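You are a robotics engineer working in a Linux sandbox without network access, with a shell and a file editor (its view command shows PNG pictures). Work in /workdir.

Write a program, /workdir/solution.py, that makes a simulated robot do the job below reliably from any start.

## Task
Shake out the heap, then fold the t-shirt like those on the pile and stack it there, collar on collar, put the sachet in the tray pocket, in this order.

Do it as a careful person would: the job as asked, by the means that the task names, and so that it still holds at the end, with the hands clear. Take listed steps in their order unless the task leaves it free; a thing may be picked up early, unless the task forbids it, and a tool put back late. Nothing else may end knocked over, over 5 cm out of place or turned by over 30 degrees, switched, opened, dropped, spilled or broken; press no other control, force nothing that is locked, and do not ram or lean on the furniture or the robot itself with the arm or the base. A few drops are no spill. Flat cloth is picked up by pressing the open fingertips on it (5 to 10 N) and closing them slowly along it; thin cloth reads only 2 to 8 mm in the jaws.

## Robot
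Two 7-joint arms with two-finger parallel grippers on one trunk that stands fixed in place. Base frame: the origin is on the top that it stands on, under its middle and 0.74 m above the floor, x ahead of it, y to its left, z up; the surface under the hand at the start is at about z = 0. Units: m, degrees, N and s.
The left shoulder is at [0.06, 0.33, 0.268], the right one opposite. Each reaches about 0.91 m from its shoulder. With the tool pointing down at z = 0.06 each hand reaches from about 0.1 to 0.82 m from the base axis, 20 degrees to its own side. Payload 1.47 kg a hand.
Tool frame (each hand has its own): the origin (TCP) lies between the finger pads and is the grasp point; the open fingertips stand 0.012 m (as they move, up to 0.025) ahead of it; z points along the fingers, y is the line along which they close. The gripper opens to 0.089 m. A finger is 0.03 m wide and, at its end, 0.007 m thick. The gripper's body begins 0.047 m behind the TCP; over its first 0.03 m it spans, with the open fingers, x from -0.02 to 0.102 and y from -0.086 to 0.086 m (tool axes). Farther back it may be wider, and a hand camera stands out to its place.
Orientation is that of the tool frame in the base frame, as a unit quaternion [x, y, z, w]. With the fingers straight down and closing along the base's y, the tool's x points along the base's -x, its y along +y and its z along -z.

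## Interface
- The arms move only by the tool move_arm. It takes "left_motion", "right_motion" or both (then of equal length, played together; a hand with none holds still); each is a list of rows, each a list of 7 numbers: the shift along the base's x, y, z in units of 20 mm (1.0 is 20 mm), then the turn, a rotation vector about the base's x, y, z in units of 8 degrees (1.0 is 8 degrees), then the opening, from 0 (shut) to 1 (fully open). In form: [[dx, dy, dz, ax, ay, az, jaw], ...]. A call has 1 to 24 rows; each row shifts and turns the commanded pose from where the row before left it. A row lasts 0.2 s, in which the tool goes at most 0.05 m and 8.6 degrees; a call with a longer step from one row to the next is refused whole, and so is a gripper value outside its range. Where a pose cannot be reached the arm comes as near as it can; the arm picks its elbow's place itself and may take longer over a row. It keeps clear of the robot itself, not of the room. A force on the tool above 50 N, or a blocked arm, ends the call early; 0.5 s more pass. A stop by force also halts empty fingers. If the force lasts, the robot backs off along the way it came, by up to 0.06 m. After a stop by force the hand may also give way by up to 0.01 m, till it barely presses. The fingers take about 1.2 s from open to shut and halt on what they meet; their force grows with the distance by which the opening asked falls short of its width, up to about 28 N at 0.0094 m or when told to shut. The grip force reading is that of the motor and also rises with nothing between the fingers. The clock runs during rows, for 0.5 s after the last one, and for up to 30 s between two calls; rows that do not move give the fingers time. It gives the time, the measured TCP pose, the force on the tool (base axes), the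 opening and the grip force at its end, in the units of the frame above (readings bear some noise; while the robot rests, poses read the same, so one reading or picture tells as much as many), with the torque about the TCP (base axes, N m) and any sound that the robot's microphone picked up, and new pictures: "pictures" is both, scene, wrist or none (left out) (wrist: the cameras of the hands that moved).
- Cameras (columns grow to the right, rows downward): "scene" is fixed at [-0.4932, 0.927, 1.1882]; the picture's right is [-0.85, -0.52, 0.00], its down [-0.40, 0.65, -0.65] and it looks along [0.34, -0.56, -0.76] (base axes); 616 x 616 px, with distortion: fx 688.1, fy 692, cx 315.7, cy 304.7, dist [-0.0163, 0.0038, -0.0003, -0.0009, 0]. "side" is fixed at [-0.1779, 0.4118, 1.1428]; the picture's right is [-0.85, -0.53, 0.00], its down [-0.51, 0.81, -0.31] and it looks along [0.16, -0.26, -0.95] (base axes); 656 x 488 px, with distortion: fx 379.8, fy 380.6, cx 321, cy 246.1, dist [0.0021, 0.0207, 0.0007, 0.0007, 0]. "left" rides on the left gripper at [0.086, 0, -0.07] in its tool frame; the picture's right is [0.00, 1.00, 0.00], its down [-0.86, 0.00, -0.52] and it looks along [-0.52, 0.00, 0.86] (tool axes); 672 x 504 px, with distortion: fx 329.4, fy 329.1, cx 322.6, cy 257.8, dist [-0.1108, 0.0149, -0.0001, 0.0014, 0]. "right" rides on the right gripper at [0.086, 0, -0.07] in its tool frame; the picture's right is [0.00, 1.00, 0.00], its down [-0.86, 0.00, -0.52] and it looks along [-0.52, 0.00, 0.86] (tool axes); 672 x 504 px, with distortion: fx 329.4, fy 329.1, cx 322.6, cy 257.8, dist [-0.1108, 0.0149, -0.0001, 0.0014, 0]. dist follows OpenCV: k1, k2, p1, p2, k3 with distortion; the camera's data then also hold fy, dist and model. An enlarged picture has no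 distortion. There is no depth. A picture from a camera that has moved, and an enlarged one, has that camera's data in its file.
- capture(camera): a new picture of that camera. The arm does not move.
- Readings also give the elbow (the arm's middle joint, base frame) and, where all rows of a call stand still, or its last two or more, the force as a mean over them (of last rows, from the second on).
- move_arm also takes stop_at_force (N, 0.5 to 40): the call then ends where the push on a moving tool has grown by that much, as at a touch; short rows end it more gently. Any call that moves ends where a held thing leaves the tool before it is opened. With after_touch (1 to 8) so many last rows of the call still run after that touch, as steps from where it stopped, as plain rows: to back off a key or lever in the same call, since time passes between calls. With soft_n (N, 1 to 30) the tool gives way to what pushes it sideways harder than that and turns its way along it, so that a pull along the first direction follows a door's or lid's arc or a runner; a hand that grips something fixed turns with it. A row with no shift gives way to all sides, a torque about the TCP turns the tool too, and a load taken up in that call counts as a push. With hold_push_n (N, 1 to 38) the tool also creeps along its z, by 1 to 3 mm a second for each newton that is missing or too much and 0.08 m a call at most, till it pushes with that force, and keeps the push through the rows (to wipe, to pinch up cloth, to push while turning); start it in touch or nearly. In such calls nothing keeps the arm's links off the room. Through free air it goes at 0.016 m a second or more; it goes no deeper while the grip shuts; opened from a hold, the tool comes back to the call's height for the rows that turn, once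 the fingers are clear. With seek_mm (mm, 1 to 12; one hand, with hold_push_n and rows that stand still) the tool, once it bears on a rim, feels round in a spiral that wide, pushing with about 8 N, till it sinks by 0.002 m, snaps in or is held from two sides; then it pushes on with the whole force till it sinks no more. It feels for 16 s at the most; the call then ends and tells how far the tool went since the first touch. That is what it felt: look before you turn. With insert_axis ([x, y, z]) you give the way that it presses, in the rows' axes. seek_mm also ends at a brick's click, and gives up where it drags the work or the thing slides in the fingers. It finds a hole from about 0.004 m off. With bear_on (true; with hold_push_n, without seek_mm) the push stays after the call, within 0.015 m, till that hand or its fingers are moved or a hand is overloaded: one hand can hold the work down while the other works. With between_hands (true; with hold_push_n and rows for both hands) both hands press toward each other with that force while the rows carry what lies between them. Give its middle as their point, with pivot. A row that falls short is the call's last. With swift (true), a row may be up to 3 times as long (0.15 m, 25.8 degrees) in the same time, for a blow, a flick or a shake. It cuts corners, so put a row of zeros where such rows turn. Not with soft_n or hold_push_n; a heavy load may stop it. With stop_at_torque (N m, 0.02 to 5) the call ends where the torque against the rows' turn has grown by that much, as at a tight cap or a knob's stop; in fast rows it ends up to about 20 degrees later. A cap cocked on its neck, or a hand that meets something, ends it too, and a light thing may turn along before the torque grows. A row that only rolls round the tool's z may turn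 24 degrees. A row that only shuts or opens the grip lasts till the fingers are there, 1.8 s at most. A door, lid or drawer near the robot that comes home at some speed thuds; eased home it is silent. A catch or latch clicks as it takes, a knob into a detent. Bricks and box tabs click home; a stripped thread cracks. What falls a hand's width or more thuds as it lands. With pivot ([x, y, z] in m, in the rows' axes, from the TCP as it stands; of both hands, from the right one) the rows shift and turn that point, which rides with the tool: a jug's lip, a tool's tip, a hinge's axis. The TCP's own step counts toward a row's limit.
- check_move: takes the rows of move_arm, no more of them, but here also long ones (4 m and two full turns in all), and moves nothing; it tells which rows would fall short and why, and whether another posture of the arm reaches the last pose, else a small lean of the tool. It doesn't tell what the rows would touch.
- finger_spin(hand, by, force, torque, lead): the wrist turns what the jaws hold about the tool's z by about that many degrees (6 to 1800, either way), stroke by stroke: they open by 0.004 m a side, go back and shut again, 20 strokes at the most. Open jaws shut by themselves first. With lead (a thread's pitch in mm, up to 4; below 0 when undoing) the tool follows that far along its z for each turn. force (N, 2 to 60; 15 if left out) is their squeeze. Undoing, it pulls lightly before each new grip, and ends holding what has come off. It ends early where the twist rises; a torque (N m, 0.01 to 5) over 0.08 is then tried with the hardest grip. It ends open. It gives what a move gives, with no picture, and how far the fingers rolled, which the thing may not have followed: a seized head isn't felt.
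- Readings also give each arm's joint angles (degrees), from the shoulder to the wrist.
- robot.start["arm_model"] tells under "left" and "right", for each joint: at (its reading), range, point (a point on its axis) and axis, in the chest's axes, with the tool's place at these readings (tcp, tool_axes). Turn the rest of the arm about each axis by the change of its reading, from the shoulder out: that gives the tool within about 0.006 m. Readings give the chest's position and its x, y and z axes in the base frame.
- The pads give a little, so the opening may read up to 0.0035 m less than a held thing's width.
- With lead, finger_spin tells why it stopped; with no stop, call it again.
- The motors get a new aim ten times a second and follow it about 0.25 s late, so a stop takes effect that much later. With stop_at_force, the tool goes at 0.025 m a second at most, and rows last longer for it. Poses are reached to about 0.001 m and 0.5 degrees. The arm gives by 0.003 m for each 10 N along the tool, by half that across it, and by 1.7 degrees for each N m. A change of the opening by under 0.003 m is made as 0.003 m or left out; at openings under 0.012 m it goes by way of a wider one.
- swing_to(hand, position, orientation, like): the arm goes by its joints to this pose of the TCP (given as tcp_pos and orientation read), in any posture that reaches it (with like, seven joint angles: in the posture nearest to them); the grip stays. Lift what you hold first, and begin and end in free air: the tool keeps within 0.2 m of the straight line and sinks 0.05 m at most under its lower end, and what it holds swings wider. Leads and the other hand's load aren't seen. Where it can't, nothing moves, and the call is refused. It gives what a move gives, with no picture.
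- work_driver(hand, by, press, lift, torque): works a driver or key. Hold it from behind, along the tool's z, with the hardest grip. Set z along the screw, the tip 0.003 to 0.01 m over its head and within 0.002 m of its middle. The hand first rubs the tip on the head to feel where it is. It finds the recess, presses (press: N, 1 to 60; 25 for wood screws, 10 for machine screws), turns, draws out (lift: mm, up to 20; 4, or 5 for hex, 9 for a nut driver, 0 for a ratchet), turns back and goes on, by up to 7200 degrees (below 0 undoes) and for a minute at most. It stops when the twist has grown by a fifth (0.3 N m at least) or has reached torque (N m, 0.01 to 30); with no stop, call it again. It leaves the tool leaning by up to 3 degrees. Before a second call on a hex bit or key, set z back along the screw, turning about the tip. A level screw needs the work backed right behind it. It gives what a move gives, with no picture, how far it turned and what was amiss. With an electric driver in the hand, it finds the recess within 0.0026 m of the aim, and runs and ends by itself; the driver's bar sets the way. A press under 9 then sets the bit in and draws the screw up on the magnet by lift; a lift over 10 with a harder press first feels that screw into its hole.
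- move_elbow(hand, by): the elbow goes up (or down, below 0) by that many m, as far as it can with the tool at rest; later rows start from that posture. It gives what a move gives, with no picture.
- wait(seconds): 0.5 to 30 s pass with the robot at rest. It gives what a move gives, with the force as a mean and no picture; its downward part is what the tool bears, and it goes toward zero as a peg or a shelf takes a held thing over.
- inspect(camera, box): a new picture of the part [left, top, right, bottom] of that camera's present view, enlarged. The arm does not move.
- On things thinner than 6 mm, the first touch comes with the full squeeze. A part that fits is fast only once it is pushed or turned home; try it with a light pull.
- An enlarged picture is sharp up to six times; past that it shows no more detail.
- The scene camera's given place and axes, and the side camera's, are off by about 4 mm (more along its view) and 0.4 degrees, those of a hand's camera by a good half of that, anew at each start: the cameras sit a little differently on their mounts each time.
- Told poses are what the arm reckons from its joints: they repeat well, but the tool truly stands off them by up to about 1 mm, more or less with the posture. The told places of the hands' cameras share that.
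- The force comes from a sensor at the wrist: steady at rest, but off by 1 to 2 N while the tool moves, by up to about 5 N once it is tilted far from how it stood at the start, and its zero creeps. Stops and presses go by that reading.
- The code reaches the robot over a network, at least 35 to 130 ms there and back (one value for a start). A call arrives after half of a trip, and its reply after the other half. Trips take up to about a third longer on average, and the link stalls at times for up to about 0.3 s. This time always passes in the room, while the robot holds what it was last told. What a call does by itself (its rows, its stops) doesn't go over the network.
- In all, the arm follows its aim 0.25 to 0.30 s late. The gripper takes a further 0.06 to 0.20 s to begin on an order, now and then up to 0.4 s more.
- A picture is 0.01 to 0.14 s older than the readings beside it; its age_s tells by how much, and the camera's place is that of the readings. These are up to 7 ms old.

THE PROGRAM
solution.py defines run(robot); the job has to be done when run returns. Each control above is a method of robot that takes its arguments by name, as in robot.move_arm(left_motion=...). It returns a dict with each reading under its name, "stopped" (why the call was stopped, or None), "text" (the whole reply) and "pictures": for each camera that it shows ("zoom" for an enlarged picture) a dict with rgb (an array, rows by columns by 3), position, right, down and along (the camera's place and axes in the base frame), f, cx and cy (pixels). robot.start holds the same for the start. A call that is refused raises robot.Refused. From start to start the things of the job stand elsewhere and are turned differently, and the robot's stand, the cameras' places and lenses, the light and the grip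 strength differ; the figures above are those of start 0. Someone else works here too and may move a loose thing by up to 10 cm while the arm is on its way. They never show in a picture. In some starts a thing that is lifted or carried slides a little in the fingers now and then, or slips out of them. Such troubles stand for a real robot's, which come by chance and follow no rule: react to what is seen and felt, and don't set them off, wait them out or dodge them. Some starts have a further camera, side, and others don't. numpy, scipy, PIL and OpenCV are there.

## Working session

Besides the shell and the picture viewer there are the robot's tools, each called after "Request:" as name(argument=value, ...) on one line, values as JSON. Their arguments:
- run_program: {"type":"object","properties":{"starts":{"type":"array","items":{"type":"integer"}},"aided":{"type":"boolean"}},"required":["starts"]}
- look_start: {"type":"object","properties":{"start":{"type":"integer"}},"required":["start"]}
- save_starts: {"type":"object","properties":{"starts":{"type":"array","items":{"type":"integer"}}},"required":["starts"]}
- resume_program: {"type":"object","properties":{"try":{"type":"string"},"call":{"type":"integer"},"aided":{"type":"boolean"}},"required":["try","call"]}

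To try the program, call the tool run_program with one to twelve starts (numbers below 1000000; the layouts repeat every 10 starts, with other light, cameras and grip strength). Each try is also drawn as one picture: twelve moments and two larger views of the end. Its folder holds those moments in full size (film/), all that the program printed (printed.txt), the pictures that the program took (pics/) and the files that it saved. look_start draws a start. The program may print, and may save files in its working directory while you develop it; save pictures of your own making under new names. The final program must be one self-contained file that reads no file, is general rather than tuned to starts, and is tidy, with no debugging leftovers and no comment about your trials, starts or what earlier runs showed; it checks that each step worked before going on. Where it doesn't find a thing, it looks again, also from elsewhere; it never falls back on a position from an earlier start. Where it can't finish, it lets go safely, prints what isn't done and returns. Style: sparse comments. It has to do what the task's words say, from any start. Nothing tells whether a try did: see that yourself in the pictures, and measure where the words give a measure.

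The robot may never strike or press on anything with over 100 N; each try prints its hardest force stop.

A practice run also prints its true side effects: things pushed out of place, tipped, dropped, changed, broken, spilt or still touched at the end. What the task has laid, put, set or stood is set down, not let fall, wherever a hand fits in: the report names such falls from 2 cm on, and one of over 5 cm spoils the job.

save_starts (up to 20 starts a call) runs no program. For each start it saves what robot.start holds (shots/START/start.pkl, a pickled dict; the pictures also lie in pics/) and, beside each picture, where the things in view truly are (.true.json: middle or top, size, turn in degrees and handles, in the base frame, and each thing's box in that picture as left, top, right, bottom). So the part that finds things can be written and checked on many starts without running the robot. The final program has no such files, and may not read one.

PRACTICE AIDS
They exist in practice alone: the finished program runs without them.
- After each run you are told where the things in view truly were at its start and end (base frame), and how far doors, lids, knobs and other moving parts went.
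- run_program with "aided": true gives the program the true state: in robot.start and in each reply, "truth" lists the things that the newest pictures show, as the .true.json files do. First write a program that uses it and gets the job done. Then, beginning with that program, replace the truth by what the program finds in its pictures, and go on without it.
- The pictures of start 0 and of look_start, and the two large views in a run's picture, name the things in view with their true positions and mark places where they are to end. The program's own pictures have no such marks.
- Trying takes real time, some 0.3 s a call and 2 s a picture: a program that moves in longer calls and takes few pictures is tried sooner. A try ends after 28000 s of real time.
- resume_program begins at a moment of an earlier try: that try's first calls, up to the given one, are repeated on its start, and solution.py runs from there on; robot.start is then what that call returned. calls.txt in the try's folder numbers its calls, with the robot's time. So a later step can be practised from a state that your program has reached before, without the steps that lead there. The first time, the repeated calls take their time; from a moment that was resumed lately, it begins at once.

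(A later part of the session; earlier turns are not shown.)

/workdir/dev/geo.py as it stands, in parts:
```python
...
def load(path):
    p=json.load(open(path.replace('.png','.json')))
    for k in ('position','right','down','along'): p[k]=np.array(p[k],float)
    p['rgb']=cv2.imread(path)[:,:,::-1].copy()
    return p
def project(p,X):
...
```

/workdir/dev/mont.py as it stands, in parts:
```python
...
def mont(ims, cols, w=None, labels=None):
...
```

Request:
run_program(starts=[20,21,22,23,24,25,26,27,28,29], aided=true)

```text
start 20: the program ran to its end; ended at 29 s after 25 calls; force stops 0; side effects: none; picture: runs/016_start20/film.png
truly, at the start (base frame, m): blue t-shirt middle [0.323, -0.261, 0.028], its own corners (two of the hem, then the upper outer ends) [[0.26, -0.244, 0.002], [0.29, -0.331, 0.002], [0.32, -0.357, 0.001], [0.278, -0.179, 0.001]], the middle of its top edge [0.423, -0.28, 0.002], 20% lying open; sachet middle [0.075, -0.155, 0.011], turned -110.0 degrees; tray pocket top [0.001, 0.541, 0.008], turned 92.0 degrees
truly, at the end (base frame, m): blue t-shirt middle [0.323, -0.261, 0.028], its own corners (two of the hem, then the upper outer ends) [[0.26, -0.244, 0.002], [0.29, -0.331, 0.002], [0.32, -0.357, 0.001], [0.278, -0.179, 0.001]], the middle of its top edge [0.423, -0.28, 0.002], 20% lying open; sachet middle [0.075, -0.155, 0.011], turned -110.0 degrees; tray pocket top [0.001, 0.541, 0.008], turned 92.0 degrees; folded t-shirt middle [0.168, 0.544, 0.039], turned -88.0 degrees

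start 21: the program ran to its end; ended at 31 s after 25 calls; force stops 0; side effects: none; picture: runs/016_start21/film.png
truly, at the start (base frame, m): blue t-shirt middle [0.325, -0.181, 0.028], its own corners (two of the hem, then the upper outer ends) [[0.259, -0.176, 0.002], [0.305, -0.256, 0.002], [0.34, -0.276, 0.001], [0.265, -0.109, 0.001]], the middle of its top edge [0.426, -0.181, 0.002], 21% lying open; sachet middle [0.081, -0.141, 0.011], turned -115.0 degrees; tray pocket top [-0.014, 0.533, 0.008], turned 95.0 degrees
truly, at the end (base frame, m): blue t-shirt middle [0.325, -0.181, 0.028], its own corners (two of the hem, then the upper outer ends) [[0.259, -0.176, 0.002], [0.305, -0.256, 0.002], [0.34, -0.276, 0.001], [0.265, -0.109, 0.001]], the middle of its top edge [0.426, -0.181, 0.002], 21% lying open; sachet middle [0.081, -0.141, 0.011], turned -115.0 degrees; tray pocket top [-0.014, 0.533, 0.008], turned 95.0 degrees; folded t-shirt middle [0.152, 0.546, 0.039], turned -84.0 degrees

start 22: the program ran to its end; ended at 32 s after 25 calls; force stops 0; side effects: none; picture: runs/016_start22/film.png
truly, at the start (base frame, m): blue t-shirt middle [0.322, -0.241, 0.028], its own corners (two of the hem, then the upper outer ends) [[0.263, -0.212, 0.002], [0.276, -0.303, 0.002], [0.301, -0.335, 0.001], [0.293, -0.152, 0.001]], the middle of its top edge [0.417, -0.279, 0.002], 20% lying open; sachet middle [0.063, -0.142, 0.011], turned -123.0 degrees; tray pocket top [0.008, 0.574, 0.008], turned 88.0 degrees
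truly, at the end (base frame, m): blue t-shirt middle [0.322, -0.241, 0.028], its own corners (two of the hem, then the upper outer ends) [[0.263, -0.212, 0.002], [0.276, -0.303, 0.002], [0.301, -0.335, 0.001], [0.293, -0.152, 0.001]], the middle of its top edge [0.417, -0.279, 0.002], 20% lying open; sachet middle [0.063, -0.142, 0.011], turned -123.0 degrees; tray pocket top [0.008, 0.574, 0.008], turned 88.0 degrees

start 23: the program ran to its end; ended at 31 s after 25 calls; force stops 0; side effects: none; picture: runs/016_start23/film.png
truly, at the start (base frame, m): blue t-shirt middle [0.326, -0.269, 0.028], its own corners (two of the hem, then the upper outer ends) [[0.264, -0.249, 0.002], [0.289, -0.337, 0.002], [0.318, -0.366, 0.001], [0.286, -0.185, 0.001]], the middle of its top edge [0.425, -0.294, 0.002], 20% lying open; sachet middle [0.097, -0.112, 0.011], turned -103.0 degrees; tray pocket top [-0.013, 0.545, 0.008], turned 100.0 degrees
truly, at the end (base frame, m): blue t-shirt middle [0.326, -0.269, 0.028], its own corners (two of the hem, then the upper outer ends) [[0.264, -0.249, 0.002], [0.289, -0.337, 0.002], [0.318, -0.366, 0.001], [0.286, -0.185, 0.001]], the middle of its top edge [0.425, -0.294, 0.002], 20% lying open; sachet middle [0.097, -0.112, 0.011], turned -103.0 degrees; tray pocket top [-0.013, 0.545, 0.008], turned 100.0 degrees

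start 24: the program ran to its end; ended at 30 s after 25 calls; force stops 0; side effects: none; picture: runs/016_start24/film.png
truly, at the start (base frame, m): blue t-shirt middle [0.336, -0.162, 0.028], its own corners (two of the hem, then the upper outer ends) [[0.272, -0.146, 0.002], [0.304, -0.233, 0.002], [0.335, -0.259, 0.001], [0.289, -0.081, 0.001]], the middle of its top edge [0.436, -0.179, 0.002], 20% lying open; sachet middle [0.11, -0.163, 0.011], turned -64.0 degrees; tray pocket top [-0.014, 0.571, 0.008], turned 93.0 degrees
truly, at the end (base frame, m): blue t-shirt middle [0.336, -0.162, 0.028], its own corners (two of the hem, then the upper outer ends) [[0.272, -0.146, 0.002], [0.304, -0.233, 0.002], [0.335, -0.259, 0.001], [0.289, -0.081, 0.001]], the middle of its top edge [0.436, -0.179, 0.002], 20% lying open; sachet middle [0.11, -0.163, 0.011], turned -64.0 degrees; tray pocket top [-0.014, 0.571, 0.008], turned 93.0 degrees

start 25: the program ran to its end; ended at 30 s after 25 calls; force stops 0; side effects: none; picture: runs/016_start25/film.png
truly, at the start (base frame, m): blue t-shirt middle [0.339, -0.179, 0.028], its own corners (two of the hem, then the upper outer ends) [[0.278, -0.157, 0.002], [0.3, -0.246, 0.002], [0.329, -0.275, 0.001], [0.301, -0.094, 0.001]], the middle of its top edge [0.437, -0.206, 0.002], 20% lying open; sachet middle [0.072, -0.156, 0.011], turned -75.0 degrees; tray pocket top [0.022, 0.523, 0.008], turned 106.0 degrees
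truly, at the end (base frame, m): blue t-shirt middle [0.339, -0.179, 0.028], its own corners (two of the hem, then the upper outer ends) [[0.278, -0.157, 0.002], [0.3, -0.246, 0.002], [0.329, -0.275, 0.001], [0.301, -0.094, 0.001]], the middle of its top edge [0.437, -0.206, 0.002], 20% lying open; sachet middle [0.072, -0.156, 0.011], turned -75.0 degrees; tray pocket top [0.022, 0.523, 0.008], turned 106.0 degrees

start 26: the program ran to its end; ended at 32 s after 25 calls; force stops 0; side effects: none; picture: runs/016_start26/film.png
truly, at the start (base frame, m): blue t-shirt middle [0.345, -0.198, 0.028], its own corners (two of the hem, then the upper outer ends) [[0.281, -0.183, 0.002], [0.314, -0.269, 0.002], [0.345, -0.295, 0.001], [0.297, -0.118, 0.001]], the middle of its top edge [0.446, -0.214, 0.002], 20% lying open; sachet middle [0.092, -0.159, 0.011], turned -86.0 degrees; tray pocket top [0.019, 0.575, 0.008], turned 88.0 degrees; crank wheel middle [0.434, 0.2, 0.775], turned -90.0 degrees; lid board middle [0.519, 0.135, 0.746], turned -90.0 degrees
truly, at the end (base frame, m): blue t-shirt middle [0.345, -0.198, 0.028], its own corners (two of the hem, then the upper outer ends) [[0.281, -0.183, 0.002], [0.314, -0.269, 0.002], [0.345, -0.295, 0.001], [0.297, -0.118, 0.001]], the middle of its top edge [0.446, -0.214, 0.002], 20% lying open; sachet middle [0.092, -0.159, 0.011], turned -86.0 degrees; tray pocket top [0.019, 0.575, 0.008], turned 88.0 degrees

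start 27: the program ran to its end; ended at 30 s after 25 calls; force stops 0; side effects: none; picture: runs/016_start27/film.png
truly, at the start (base frame, m): blue t-shirt middle [0.342, -0.175, 0.028], its own corners (two of the hem, then the upper outer ends) [[0.281, -0.15, 0.002], [0.3, -0.24, 0.002], [0.327, -0.27, 0.001], [0.307, -0.088, 0.001]], the middle of its top edge [0.438, -0.206, 0.002], 21% lying open; sachet middle [0.076, -0.141, 0.011], turned -95.0 degrees; tray pocket top [-0.006, 0.576, 0.008], turned 88.0 degrees
truly, at the end (base frame, m): blue t-shirt middle [0.342, -0.175, 0.028], its own corners (two of the hem, then the upper outer ends) [[0.281, -0.15, 0.002], [0.3, -0.24, 0.002], [0.327, -0.27, 0.001], [0.307, -0.088, 0.001]], the middle of its top edge [0.438, -0.206, 0.002], 21% lying open; sachet middle [0.076, -0.141, 0.011], turned -95.0 degrees; tray pocket top [-0.006, 0.576, 0.008], turned 88.0 degrees

start 28: the program ran to its end; ended at 32 s after 25 calls; force stops 0; side effects: none; picture: runs/016_start28/film.png
truly, at the start (base frame, m): blue t-shirt middle [0.353, -0.16, 0.028], its own corners (two of the hem, then the upper outer ends) [[0.288, -0.159, 0.002], [0.338, -0.236, 0.002], [0.374, -0.255, 0.001], [0.29, -0.092, 0.001]], the middle of its top edge [0.455, -0.155, 0.002], 20% lying open; sachet middle [0.163, -0.142, 0.011], turned -110.0 degrees; tray pocket top [0.025, 0.549, 0.008], turned 88.0 degrees
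truly, at the end (base frame, m): blue t-shirt middle [0.353, -0.16, 0.028], its own corners (two of the hem, then the upper outer ends) [[0.288, -0.159, 0.002], [0.338, -0.236, 0.002], [0.374, -0.255, 0.001], [0.29, -0.092, 0.001]], the middle of its top edge [0.455, -0.155, 0.002], 20% lying open; sachet middle [0.163, -0.142, 0.011], turned -110.0 degrees; tray pocket top [0.025, 0.549, 0.008], turned 88.0 degrees; folded t-shirt middle [0.191, 0.541, 0.039], turned -92.0 degrees; folded t-shirt middle [0.199, 0.541, 0.018], turned -93.0 degrees

start 29: the program ran to its end; ended at 30 s after 25 calls; force stops 0; side effects: none; picture: runs/016_start29/film.png
truly, at the start (base frame, m): blue t-shirt middle [0.36, -0.195, 0.028], its own corners (two of the hem, then the upper outer ends) [[0.295, -0.199, 0.002], [0.35, -0.272, 0.002], [0.388, -0.288, 0.001], [0.292, -0.131, 0.001]], the middle of its top edge [0.461, -0.183, 0.002], 20% lying open; sachet middle [0.069, -0.125, 0.011], turned -103.0 degrees; tray pocket top [-0.01, 0.545, 0.008], turned 99.0 degrees; crank wheel middle [0.434, 0.2, 0.775], turned -90.0 degrees
truly, at the end (base frame, m): blue t-shirt middle [0.36, -0.195, 0.028], its own corners (two of the hem, then the upper outer ends) [[0.295, -0.199, 0.002], [0.35, -0.272, 0.002], [0.388, -0.288, 0.001], [0.292, -0.131, 0.001]], the middle of its top edge [0.461, -0.183, 0.002], 20% lying open; sachet middle [0.069, -0.125, 0.011], turned -103.0 degrees; tray pocket top [-0.01, 0.545, 0.008], turned 99.0 degrees
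```

```bash
cd /workdir; ls runs; cat runs/*_start22/log.txt | cut -c1-700
```

```text
002_start4
003_start4
004_start14
004_start4
005_start4
006_start4
007_start4
008_start4
009_start4
010_start4
011_start4
012_start4
013_start4
014_start4
015_start4
016_start20
016_start21
016_start22
016_start23
016_start24
016_start25
016_start26
016_start27
016_start28
016_start29
#1 swing_to t=4.8 real=4.7 stop=None
     l [0.2929, 0.1299, 0.4154] w=0.0888 g=0.1 F=[0.2, 0.2, 0.0] q=[57.1, -48.0, 2.0, 133.6, -25.5, 78.3, 60.2]
#2 swing_to t=9.6 real=4.3 stop=None
     r [0.2924, -0.1305, 0.4159] w=0.0888 g=0.0 F=[-1.4, -1.6, -0.9] q=[57.3, -48.1, 1.8, 133.4, -25.4, 78.6, 60.2]
#3 capture t=None real=2.2 stop=None
#4 capture t=None real=2.2 stop=None
#5 swing_to t=13.9 real=4.1 stop=None
     l [0.1415, 0.5601, 0.3078] w=0.0888 g=0.1 F=[-0.1, 0.1, 0.2] q=[-88.8, -50.9, -3.0, 146.7, 21.1, 84.9, -92.7]
#6 capture t=None real=2.2 stop=None
#7 swing_to t=16.1 real=1.9 stop=None
     l [0.2763, 0.5602, 0.2502] w=0.0888 g=0.1 F=[0.0, 0.2, -0.1] q=[-41.1, -25.7, -1.3, 136.9, -6.6, 75.5, -40.0]
#8 capture t=None real=5.7 stop=None
[{'name': 'blue t-shirt', 'centre': [0.322, -0.241, 0.028], 'corners': [[0.246, -0.149, 0.013], [0.287, -0.348, 0.011], [0.429, -0.309, 0.007], [0.344, -0.144, 0.038]], 'top_z': 0.073, 'own_corners': [[0.263, -0.212, 0.002], [0.276, -0.303, 0.002], [0.301, -0.335, 0.001], [0.293, -0.152, 0.001]], 'lies_open': 0.2, 'neck': [0.417, -0.279, 0.002]}, {'name': 'sachet', 'centre': [0.063, -0.142, 0.011], 'size': [0.048, 0.07, 0.022], 'yaw': -123.0, 'tilt': 0, 'foot_top_z': [0.0, 0.022]}, {'name': 'tray pocket', 'top': [0.008, 0.574, 0.008], 'size': [0.234, 0.074], 'yaw': 88.0}, {'name': 'folded t-shirt', 'centre': [0.174, 0.565, 0.039], 'size': [0.189, 0.229, 0.021],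 'yaw': -92.0, 'tilt': 0, 'foot
#9 swing_to t=19.5 real=3.0 stop=None
     l [0.0098, 0.6345, 0.1996] w=0.0888 g=0.1 F=[0.0, 0.2, 0.1] q=[-97.9, -30.6, -1.3, 150.0, -0.8, 60.6, 79.5]
#10 capture t=None real=3.0 stop=None
pocket 0 {'stopped': None, 'text': 'every row is in reach', 'every row is in reach': '', 'truth': [{'name': 'blue t-shirt', 'centre': [0.322, -0.241, 0.028], 'corners': [[0.246, -0.149, 0.013], [0.287, -0.348, 0.011], [0.429, -0.309, 0.007], [0.344, -0.144, 0.038]], 'top_z': 0.073, 'own_corners': [[0.263, -0.212, 0.002], [0.276, -0.303, 0.002], [0.301, -0.335, 0.001], [0.293, -0.152, 0.001]], 'lies_open': 0.2, 'neck': [0.417, -0.279, 0.002]}, {'name': 'sachet', 'centre': [0.063, -0.142, 0.011], 'size': [0.048, 0.07, 0.022], 'yaw': -123.0, 'tilt': 0, 'foot_top_z': [0.0, 0.022]}, {'name': 'tray pocket', 'top': [0.008, 0.574, 0.008], 'size': [0.234, 0.074], 'yaw': 88.0}, {'name': 'linen tray', 
pocket 0.02 {'stopped': None, 'text': 'every row is in reach', 'every row is in reach': '', 'truth': [{'name': 'blue t-shirt', 'centre': [0.322, -0.241, 0.028], 'corners': [[0.246, -0.149, 0.013], [0.287, -0.348, 0.011], [0.429, -0.309, 0.007], [0.344, -0.144, 0.038]], 'top_z': 0.073, 'own_corners': [[0.263, -0.212, 0.002], [0.276, -0.303, 0.002], [0.301, -0.335, 0.001], [0.293, -0.152, 0.001]], 'lies_open': 0.2, 'neck': [0.417, -0.279, 0.002]}, {'name': 'sachet', 'centre': [0.063, -0.142, 0.011], 'size': [0.048, 0.07, 0.022], 'yaw': -123.0, 'tilt': 0, 'foot_top_z': [0.0, 0.022]}, {'name': 'tray pocket', 'top': [0.008, 0.574, 0.008], 'size': [0.234, 0.074], 'yaw': 88.0}, {'name': 'linen tray
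pocket 0.04 {'stopped': None, 'text': 'every row is in reach', 'every row is in reach': '', 'truth': [{'name': 'blue t-shirt', 'centre': [0.322, -0.241, 0.028], 'corners': [[0.246, -0.149, 0.013], [0.287, -0.348, 0.011], [0.429, -0.309, 0.007], [0.344, -0.144, 0.038]], 'top_z': 0.073, 'own_corners': [[0.263, -0.212, 0.002], [0.276, -0.303, 0.002], [0.301, -0.335, 0.001], [0.293, -0.152, 0.001]], 'lies_open': 0.2, 'neck': [0.417, -0.279, 0.002]}, {'name': 'sachet', 'centre': [0.063, -0.142, 0.011], 'size': [0.048, 0.07, 0.022], 'yaw': -123.0, 'tilt': 0, 'foot_top_z': [0.0, 0.022]}, {'name': 'tray pocket', 'top': [0.008, 0.574, 0.008], 'size': [0.234, 0.074], 'yaw': 88.0}, {'name': 'linen tray
#11 swing_to t=22.7 real=2.3 stop=None
     l [0.35, 0.3493, 0.2499] w=0.0888 g=0.1 F=[0.1, 0.1, -0.1] q=[-4.3, -37.0, 0.4, 145.7, 0.3, 71.3, 85.7]
#12 swing_to t=24.9 real=4.5 stop=None
     r [0.4, -0.3007, 0.2498] w=0.0888 g=0.1 F=[0.2, 0.1, 0.3] q=[4.7, -25.8, 0.2, 138.0, 0.1, 68.0, 4.6]
#13 swing_to t=27.2 real=2.2 stop=None
     l [0.1991, -0.0802, 0.25] w=0.0888 g=0.0 F=[0.3, 0.1, -0.1] q=[68.7, -7.5, 2.5, 121.4, 0.1, 66.4, 71.1]
#14 capture t=None real=2.9 stop=None
sachet left 147.0 left hand would fall short: row 1, 2, 3 (row 1: the arm would meet the other arm; short by 0.054 m and 11.0 degrees; another posture of the arm reaches the last pose)
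sachet left 237.0 left hand would fall short: row 1, 2, 3 (row 1: the arm would meet the other arm; short by 0.01 m and 4.0 degrees; another posture of the arm reaches the last pose)
sachet left 57.0 left hand would fall short: row 1, 2, 3 (row 1: the arm would meet the other arm; short by 0.046 m and 36.0 degrees; another posture of the arm reaches the last pose)
#15 swing_to t=29.6 real=1.9 stop=None
     l [0.3494, 0.2003, 0.2497] w=0.0888 g=0.0 F=[0.2, 0.0, 0.0] q=[24.5, -31.1, -0.2, 142.0, -0.2, 69.1, 24.4]
#16 swing_to t=31.4 real=4.4 stop=None
     r [0.2494, -0.1496, 0.2501] w=0.0888 g=0.1 F=[0.3, 0.0, 0.0] q=[41.7, -43.7, 1.5, 149.6, 1.1, 74.2, 42.2]
sachet right 147.0 every row is in reach
sachet right 237.0 every row is in reach
sachet right 57.0 right hand would fall short: row 1, 2, 3 (row 1: the arm would meet the robot's body; short by 0.012 m and 8.0 degrees; another posture of the arm reaches the last pose)
```

```bash
cd /workdir; for k in 20 21 22 23 24 25 26 27 28 29; do echo == $k $(stat -c %y runs/016_start$k/log.txt runs/016_start$k/pics/000_left.png| cut -c12-19); grep -E '^(pocket|sachet)' runs/016_start$k/log.txt | sed -e "s/{'stopped': None, 'text': //" -e "s/, 'every row.*//" -e 's/hand would fall short//' -e 's/another posture of the arm reaches the last pose/ALT/' -e 's/the arm would meet//' | cut -c1-130 | grep -v 'pocket 0.0[24] .every'; done; ls runs/016_start20/pics | tr '\n' ' '
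```

```text
== 20 20:11:10 00:00:00
pocket 0 'every row is in reach'
sachet left 160.0 left : row 1, 2, 3 (row 1:  the other arm; short by 0.049 m and 6.0 degrees; ALT)
sachet left 250.0 left : row 1, 2, 3 (row 1:  the other arm; short by 0.017 m and 8.0 degrees; ALT)
sachet left 70.0 left : row 1, 2, 3 (row 1:  the other arm; short by 0.035 m and 25.0 degrees; ALT)
sachet right 160.0 right : row 3 (row 3:  the robot's body; short by 0.006 m and 0.0 degrees; ALT)
sachet right 250.0 every row is in reach
sachet right 70.0 right : row 1, 2, 3 (row 1:  the robot's body; short by 0.009 m and 5.0 degrees; ALT)
== 21 20:10:43 00:00:00
pocket 0 'every row is in reach'
sachet left 155.0 left : row 1, 2, 3 (row 1:  the other arm; short by 0.04 m and 7.0 degrees; ALT)
sachet left 245.0 left : row 2, 3 (row 2:  the other arm; short by 0.098 m and 0.0 degrees; ALT)
sachet left 65.0 left : row 1, 2, 3 (row 1:  the other arm; short by 0.033 m and 26.0 degrees; ALT)
sachet right 155.0 every row is in reach
sachet right 245.0 every row is in reach
sachet right 65.0 right : row 2, 3 (row 2:  the robot's body; short by 0.1 m and 0.0 degrees; ALT)
== 22 20:11:06 00:00:00
pocket 0 'every row is in reach'
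sachet left 147.0 left : row 1, 2, 3 (row 1:  the other arm; short by 0.054 m and 11.0 degrees; ALT)
sachet left 237.0 left : row 1, 2, 3 (row 1:  the other arm; short by 0.01 m and 4.0 degrees; ALT)
sachet left 57.0 left : row 1, 2, 3 (row 1:  the other arm; short by 0.046 m and 36.0 degrees; ALT)
sachet right 147.0 every row is in reach
sachet right 237.0 every row is in reach
sachet right 57.0 right : row 1, 2, 3 (row 1:  the robot's body; short by 0.012 m and 8.0 degrees; ALT)
== 23 20:10:46 00:00:00
pocket 0 'every row is in reach'
sachet left 167.0 every row is in reach
sachet left 257.0 every row is in reach
sachet left 77.0 left : row 1, 2, 3 (row 1:  the other arm; short by 0.012 m and 10.0 degrees; ALT)
sachet right 167.0 every row is in reach
sachet right 257.0 every row is in reach
sachet right 77.0 every row is in reach
== 24 20:10:36 00:00:00
pocket 0 'every row is in reach'
sachet left 206.0 left : row 1, 2, 3 (row 1:  the other arm; short by 0.005 m and 1.0 degrees; ALT)
sachet left 296.0 left : row 1, 2, 3 (row 1:  the other arm; short by 0.008 m and 7.0 degrees; ALT)
sachet left 116.0 left : row 1, 2, 3 (row 1:  the other arm; short by 0.04 m and 19.0 degrees; ALT)
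sachet right 206.0 right : row 3 (row 3:  the robot's body; short by 0.005 m and 0.0 degrees; no clear posture reaches the last po
sachet right 296.0 right : row 3 (row 3:  the robot's body; short by 0.019 m and 0.0 degrees; ALT)
sachet right 116.0 right : row 3 (row 3: joint 4, 7 at its end (1 is at the shoulder); short by 0.036 m and 0.0 degrees; ALT)
== 25 20:11:18 00:00:00
pocket 0 'every row is in reach'
sachet left 195.0 left : row 1, 2, 3 (row 1:  the other arm; short by 0.023 m and 2.0 degrees; ALT)
sachet left 285.0 left : row 1, 2, 3 (row 1: joint 7 at its end (1 is at the shoulder); short by 0.024 m and 16.0 degrees; ALT)
sachet left 105.0 left : row 1, 2, 3 (row 1:  the other arm; short by 0.012 m and 6.0 degrees; ALT)
sachet right 195.0 every row is in reach
sachet right 285.0 every row is in reach
sachet right 105.0 right : row 2, 3 (row 2:  the robot's body; short by 0.012 m and 0.0 degrees; ALT)
== 26 20:10:48 00:00:00
pocket 0 'every row is in reach'
sachet left 184.0 left : row 1, 2, 3 (row 1:  the other arm; short by 0.016 m and 0.0 degrees; ALT)
sachet left 274.0 left : row 1, 2, 3 (row 1:  the other arm; short by 0.012 m and 8.0 degrees; ALT)
sachet left 94.0 left : row 1, 2, 3 (row 1:  the other arm; short by 0.012 m and 7.0 degrees; ALT)
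sachet right 184.0 right : row 3 (row 3:  the robot's body; short by 0.005 m and 0.0 degrees; no clear posture reaches the last po
sachet right 274.0 right : row 3 (row 3:  the robot's body; short by 0.005 m and 0.0 degrees; ALT)
sachet right 94.0 right : row 2, 3 (row 2:  the robot's body; short by 0.025 m and 0.0 degrees; ALT)
== 27 20:10:50 00:00:00
pocket 0 'every row is in reach'
sachet left 175.0 left : row 1, 2, 3 (row 1:  the other arm; short by 0.033 m and 1.0 degrees; ALT)
sachet left 265.0 left : row 1, 2, 3 (row 1:  the other arm; short by 0.004 m and 2.0 degrees; ALT)
sachet left 85.0 left : row 1, 2, 3 (row 1:  the other arm; short by 0.024 m and 15.0 degrees; ALT)
sachet right 175.0 every row is in reach
sachet right 265.0 every row is in reach
sachet right 85.0 right : row 3 (row 3:  the robot's body; short by 0.06 m and 0.0 degrees; ALT)
== 28 20:11:06 00:00:00
pocket 0 'every row is in reach'
sachet left 160.0 every row is in reach
sachet left 250.0 every row is in reach
sachet left 70.0 every row is in reach
sachet right 160.0 every row is in reach
sachet right 250.0 every row is in reach
sachet right 70.0 every row is in reach
== 29 20:10:40 00:00:00
pocket 0 'every row is in reach'
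sachet left 167.0 left : row 1, 2, 3 (row 1:  the other arm; short by 0.032 m and 3.0 degrees; ALT)
sachet left 257.0 every row is in reach
sachet left 77.0 left : row 1, 2, 3 (row 1:  the other arm; short by 0.028 m and 20.0 degrees; ALT)
sachet right 167.0 every row is in reach
sachet right 257.0 every row is in reach
sachet right 77.0 right : row 3 (row 3:  the robot's body; short by 0.023 m and 0.0 degrees; ALT)
000_left.json 000_left.png 000_right.json 000_right.png 000_scene.json 000_scene.png 000_side.json 000_side.png 004_left.json 004_left.png 005_right.json 005_right.png 007_left.json 007_left.png 010_left.json 010_left.png 012_left.json 012_left.png 020_left.json 020_left.png 
```

```bash
cd /workdir; python3 - <<'EOF'
import sys; sys.path.insert(0,'/workdir/dev')
from geo import *; from mont import mont
ims=[cv2.imread(f'runs/016_start{k}/pics/{n}.png') for k in (23,25) for n in ('004_left','005_right','007_left','010_left','012_left','020_left')]
cv2.imwrite('view/a.jpg',mont(ims,3,640))
EOF
```

```text
[ WARN:0@0.061] global loadsave.cpp:275 findDecoder imread_('runs/016_start23/pics/020_left.png'): can't open/read file: check file path/integrity
Traceback (most recent call last):
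  File "<stdin>", line 4, in <module>
  File "/workdir/dev/mont.py", line 3, in mont
    h0=max(i.shape[0] for i in ims); w0=max(i.shape[1] for i in ims)
  File "/workdir/dev/mont.py", line 3, in <genexpr>
    h0=max(i.shape[0] for i in ims); w0=max(i.shape[1] for i in ims)
           ^^^^^^^
AttributeError: 'NoneType' object has no attribute 'shape'
```

View /workdir/view/a.jpg

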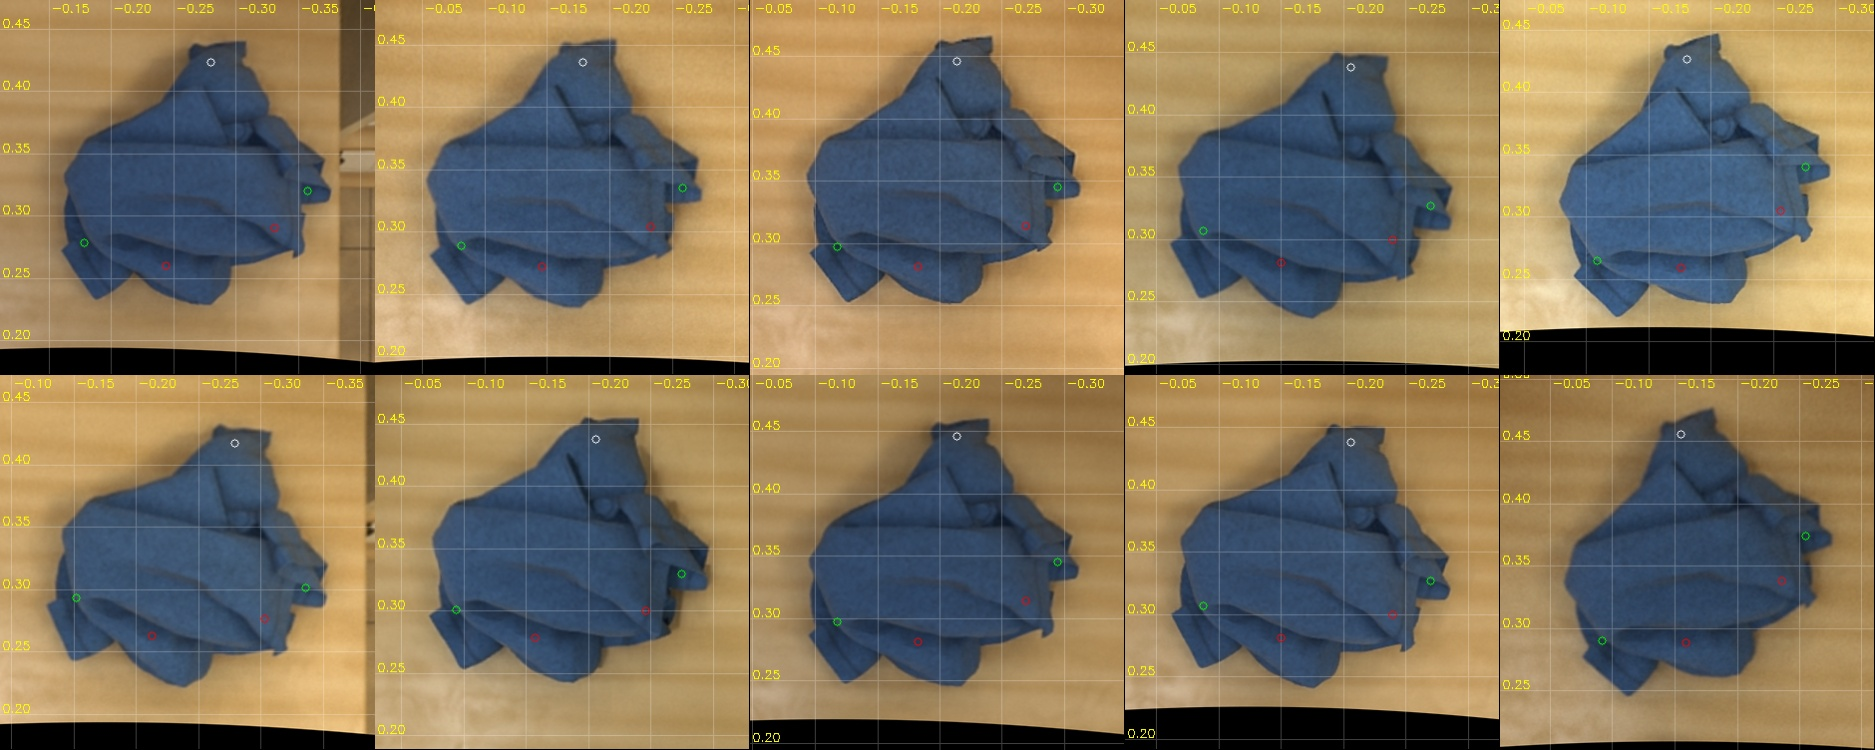

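```bash
cd /workdir; python3 - <<'EOF'
import sys,glob; sys.path.insert(0,'/workdir/dev')
from geo import *; from mont import mont
ims=[cv2.imread(f) for f in sorted(glob.glob('runs/016_start25/pics/*.png')) if '/000' not in f]
cv2.imwrite('view/a.jpg',mont(ims,3,600))
EOF
```

```text
(no output)
```

View /workdir/view/a.jpg

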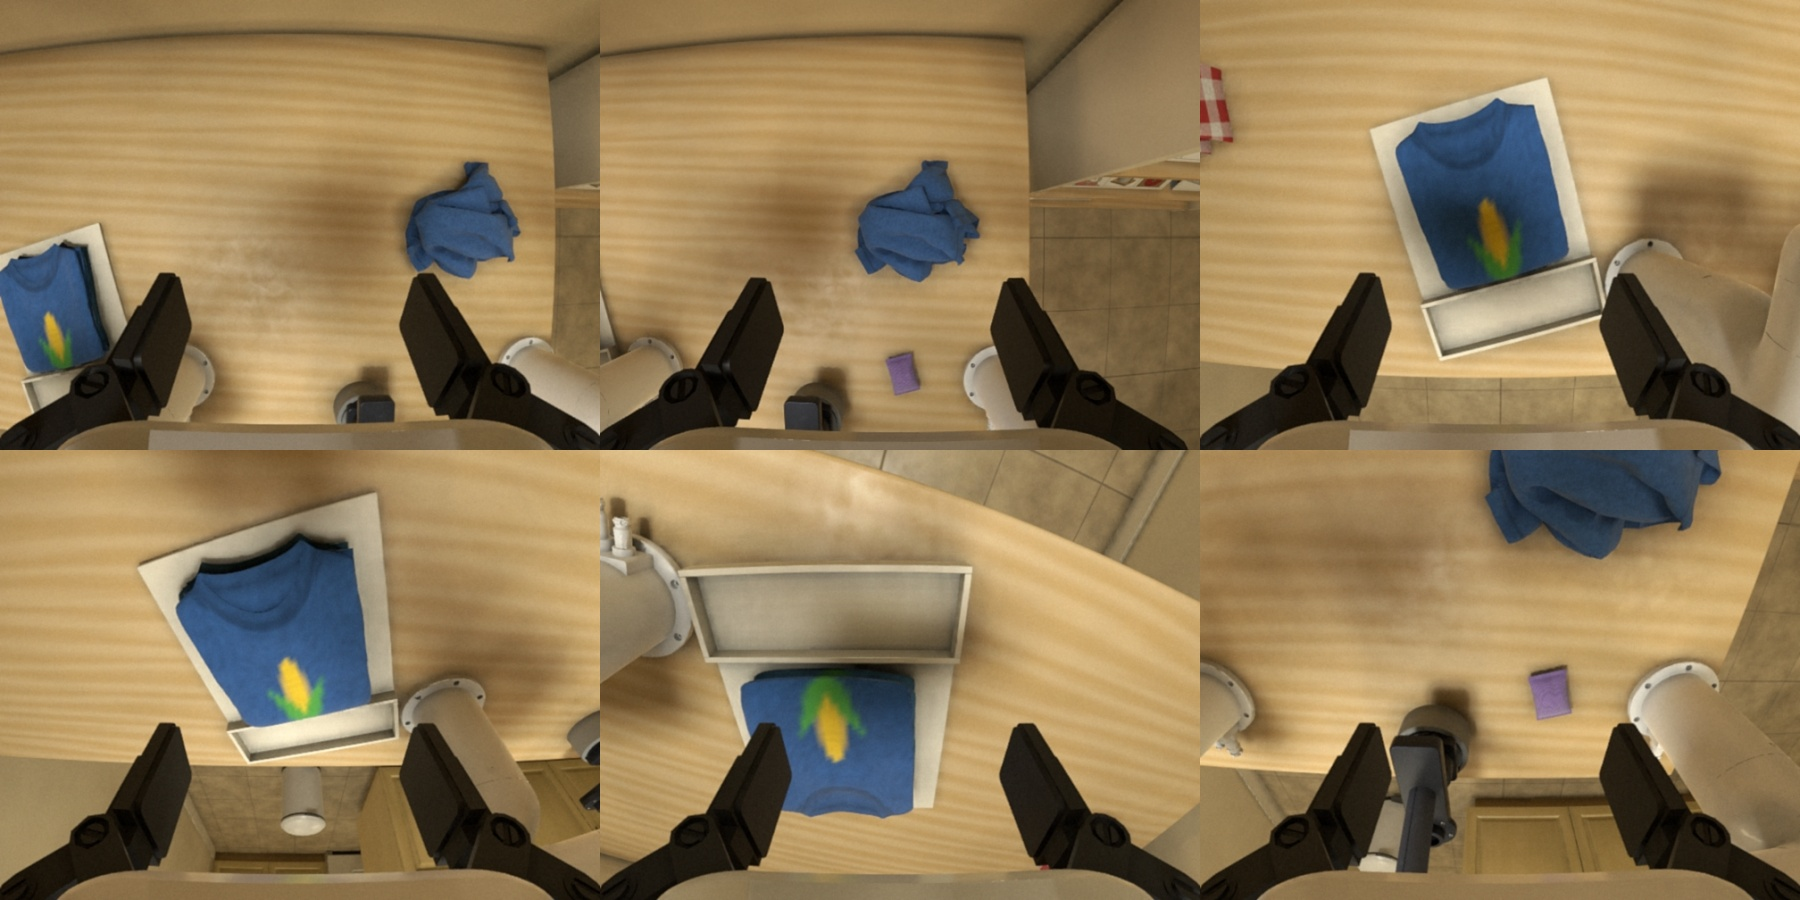

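```bash
cd /workdir; python3 - <<'EOF'
import sys,glob,json,re,ast; sys.path.insert(0,'/workdir/dev')
from geo import *
np.set_printoptions(precision=2,suppress=True,linewidth=200)
def col(p,X):
    u,v=project(p,X).round().astype(int); return p['rgb'][v-2:v+3,u-2:u+3].reshape(-1,3).mean(0)
for k in range(20,30):
    fs=[f for f in sorted(glob.glob(f'runs/016_start{k}/pics/*.png')) if '/000' not in f]
    T=ast.literal_eval([l for l in open(f'runs/016_start{k}/log.txt') if l.startswith('[{')][0])
    S=[t for t in T if t['name']=='sachet'][0]; K=[t for t in T if t['name']=='tray pocket'][0]; H=T[0]
    F=max([t for t in T if t['name']=='folded t-shirt'],key=lambda t:t['centre'][2]); a=np.radians(F['yaw']+90); u=np.array([np.cos(a),np.sin(a),0])
    r=load(fs[1]); l=load(fs[2]); c=np.array([*F['centre'][:2],0.05])
    f=lambda c:f'{c.round().astype(int)}'
    print(k,'wood',f(col(r,[0.5,0,0])),'heap',f(col(r,H['centre'])),'sach',f(col(r,[*S['centre'][:2],0.02])),'| wood',f(col(l,[0.36,0.6,0])),'tray',f(col(l,K['top'])),'yel',f(col(l,c-0.04*u)),'grn',f(col(l,c-0.105*u)),'pile',f(col(l,c+0.03*u)))
    json.dump(dict(S=S,K=K,F=F,B=min([t for t in T if t['name']=='folded t-shirt'],key=lambda t:t['centre'][2])),open(f'dev/truth{k%10}.json','w'))
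EOF
```

```text
20 wood [181 145  90] heap [ 55  81 110] sach [116  93 127] | wood [222 187 135] tray [222 206 177] yel [153 110  17] grn [ 69 113  49] pile [ 44  70 104]
21 wood [164 122  71] heap [50 67 90] sach [104  76 101] | wood [193 147  97] tray [202 170 138] yel [136  88  11] grn [56 77 34] pile [32 46 61]
22 wood [178 141  88] heap [ 54  77 107] sach [108  84 117] | wood [197 161 114] tray [197 178 152] yel [117  79   7] grn [50 77 33] pile [36 57 84]
23 wood [216 166 103] heap [ 65  87 115] sach [129  98 133] | wood [221 179 125] tray [226 205 172] yel [134  91  11] grn [61 92 43] pile [35 53 73]
24 wood [201 155  93] heap [ 64  88 119] sach [124  94 125] | wood [181 145  99] tray [207 185 155] yel [132  92  13] grn [47 61 33] pile [29 44 59]
25 wood [178 142  87] heap [ 55  80 112] sach [120  95 130] | wood [209 178 126] tray [204 190 160] yel [120  86  10] grn [51 70 36] pile [ 43  69 101]
26 wood [142 109  61] heap [41 58 76] sach [83 63 81] | wood [183 153 102] tray [184 169 138] yel [119  83   7] grn [52 91 32] pile [38 62 87]
27 wood [191 138  77] heap [ 61  78 100] sach [133  95 119] | wood [189 160 115] tray [205 196 169] yel [132  96  12] grn [47 62 33] pile [36 58 81]
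28 wood [231 186 120] heap [ 72  99 132] sach [152 115 147] | wood [246 201 135] tray [199 176 140] yel [155 109  16] grn [53 74 32] pile [ 64  97 140]
29 wood [214 162  99] heap [ 67  90 122] sach [127  95 129] | wood [186 157 110] tray [192 179 153] yel [126  90  11] grn [56 93 40] pile [30 48 68]
```

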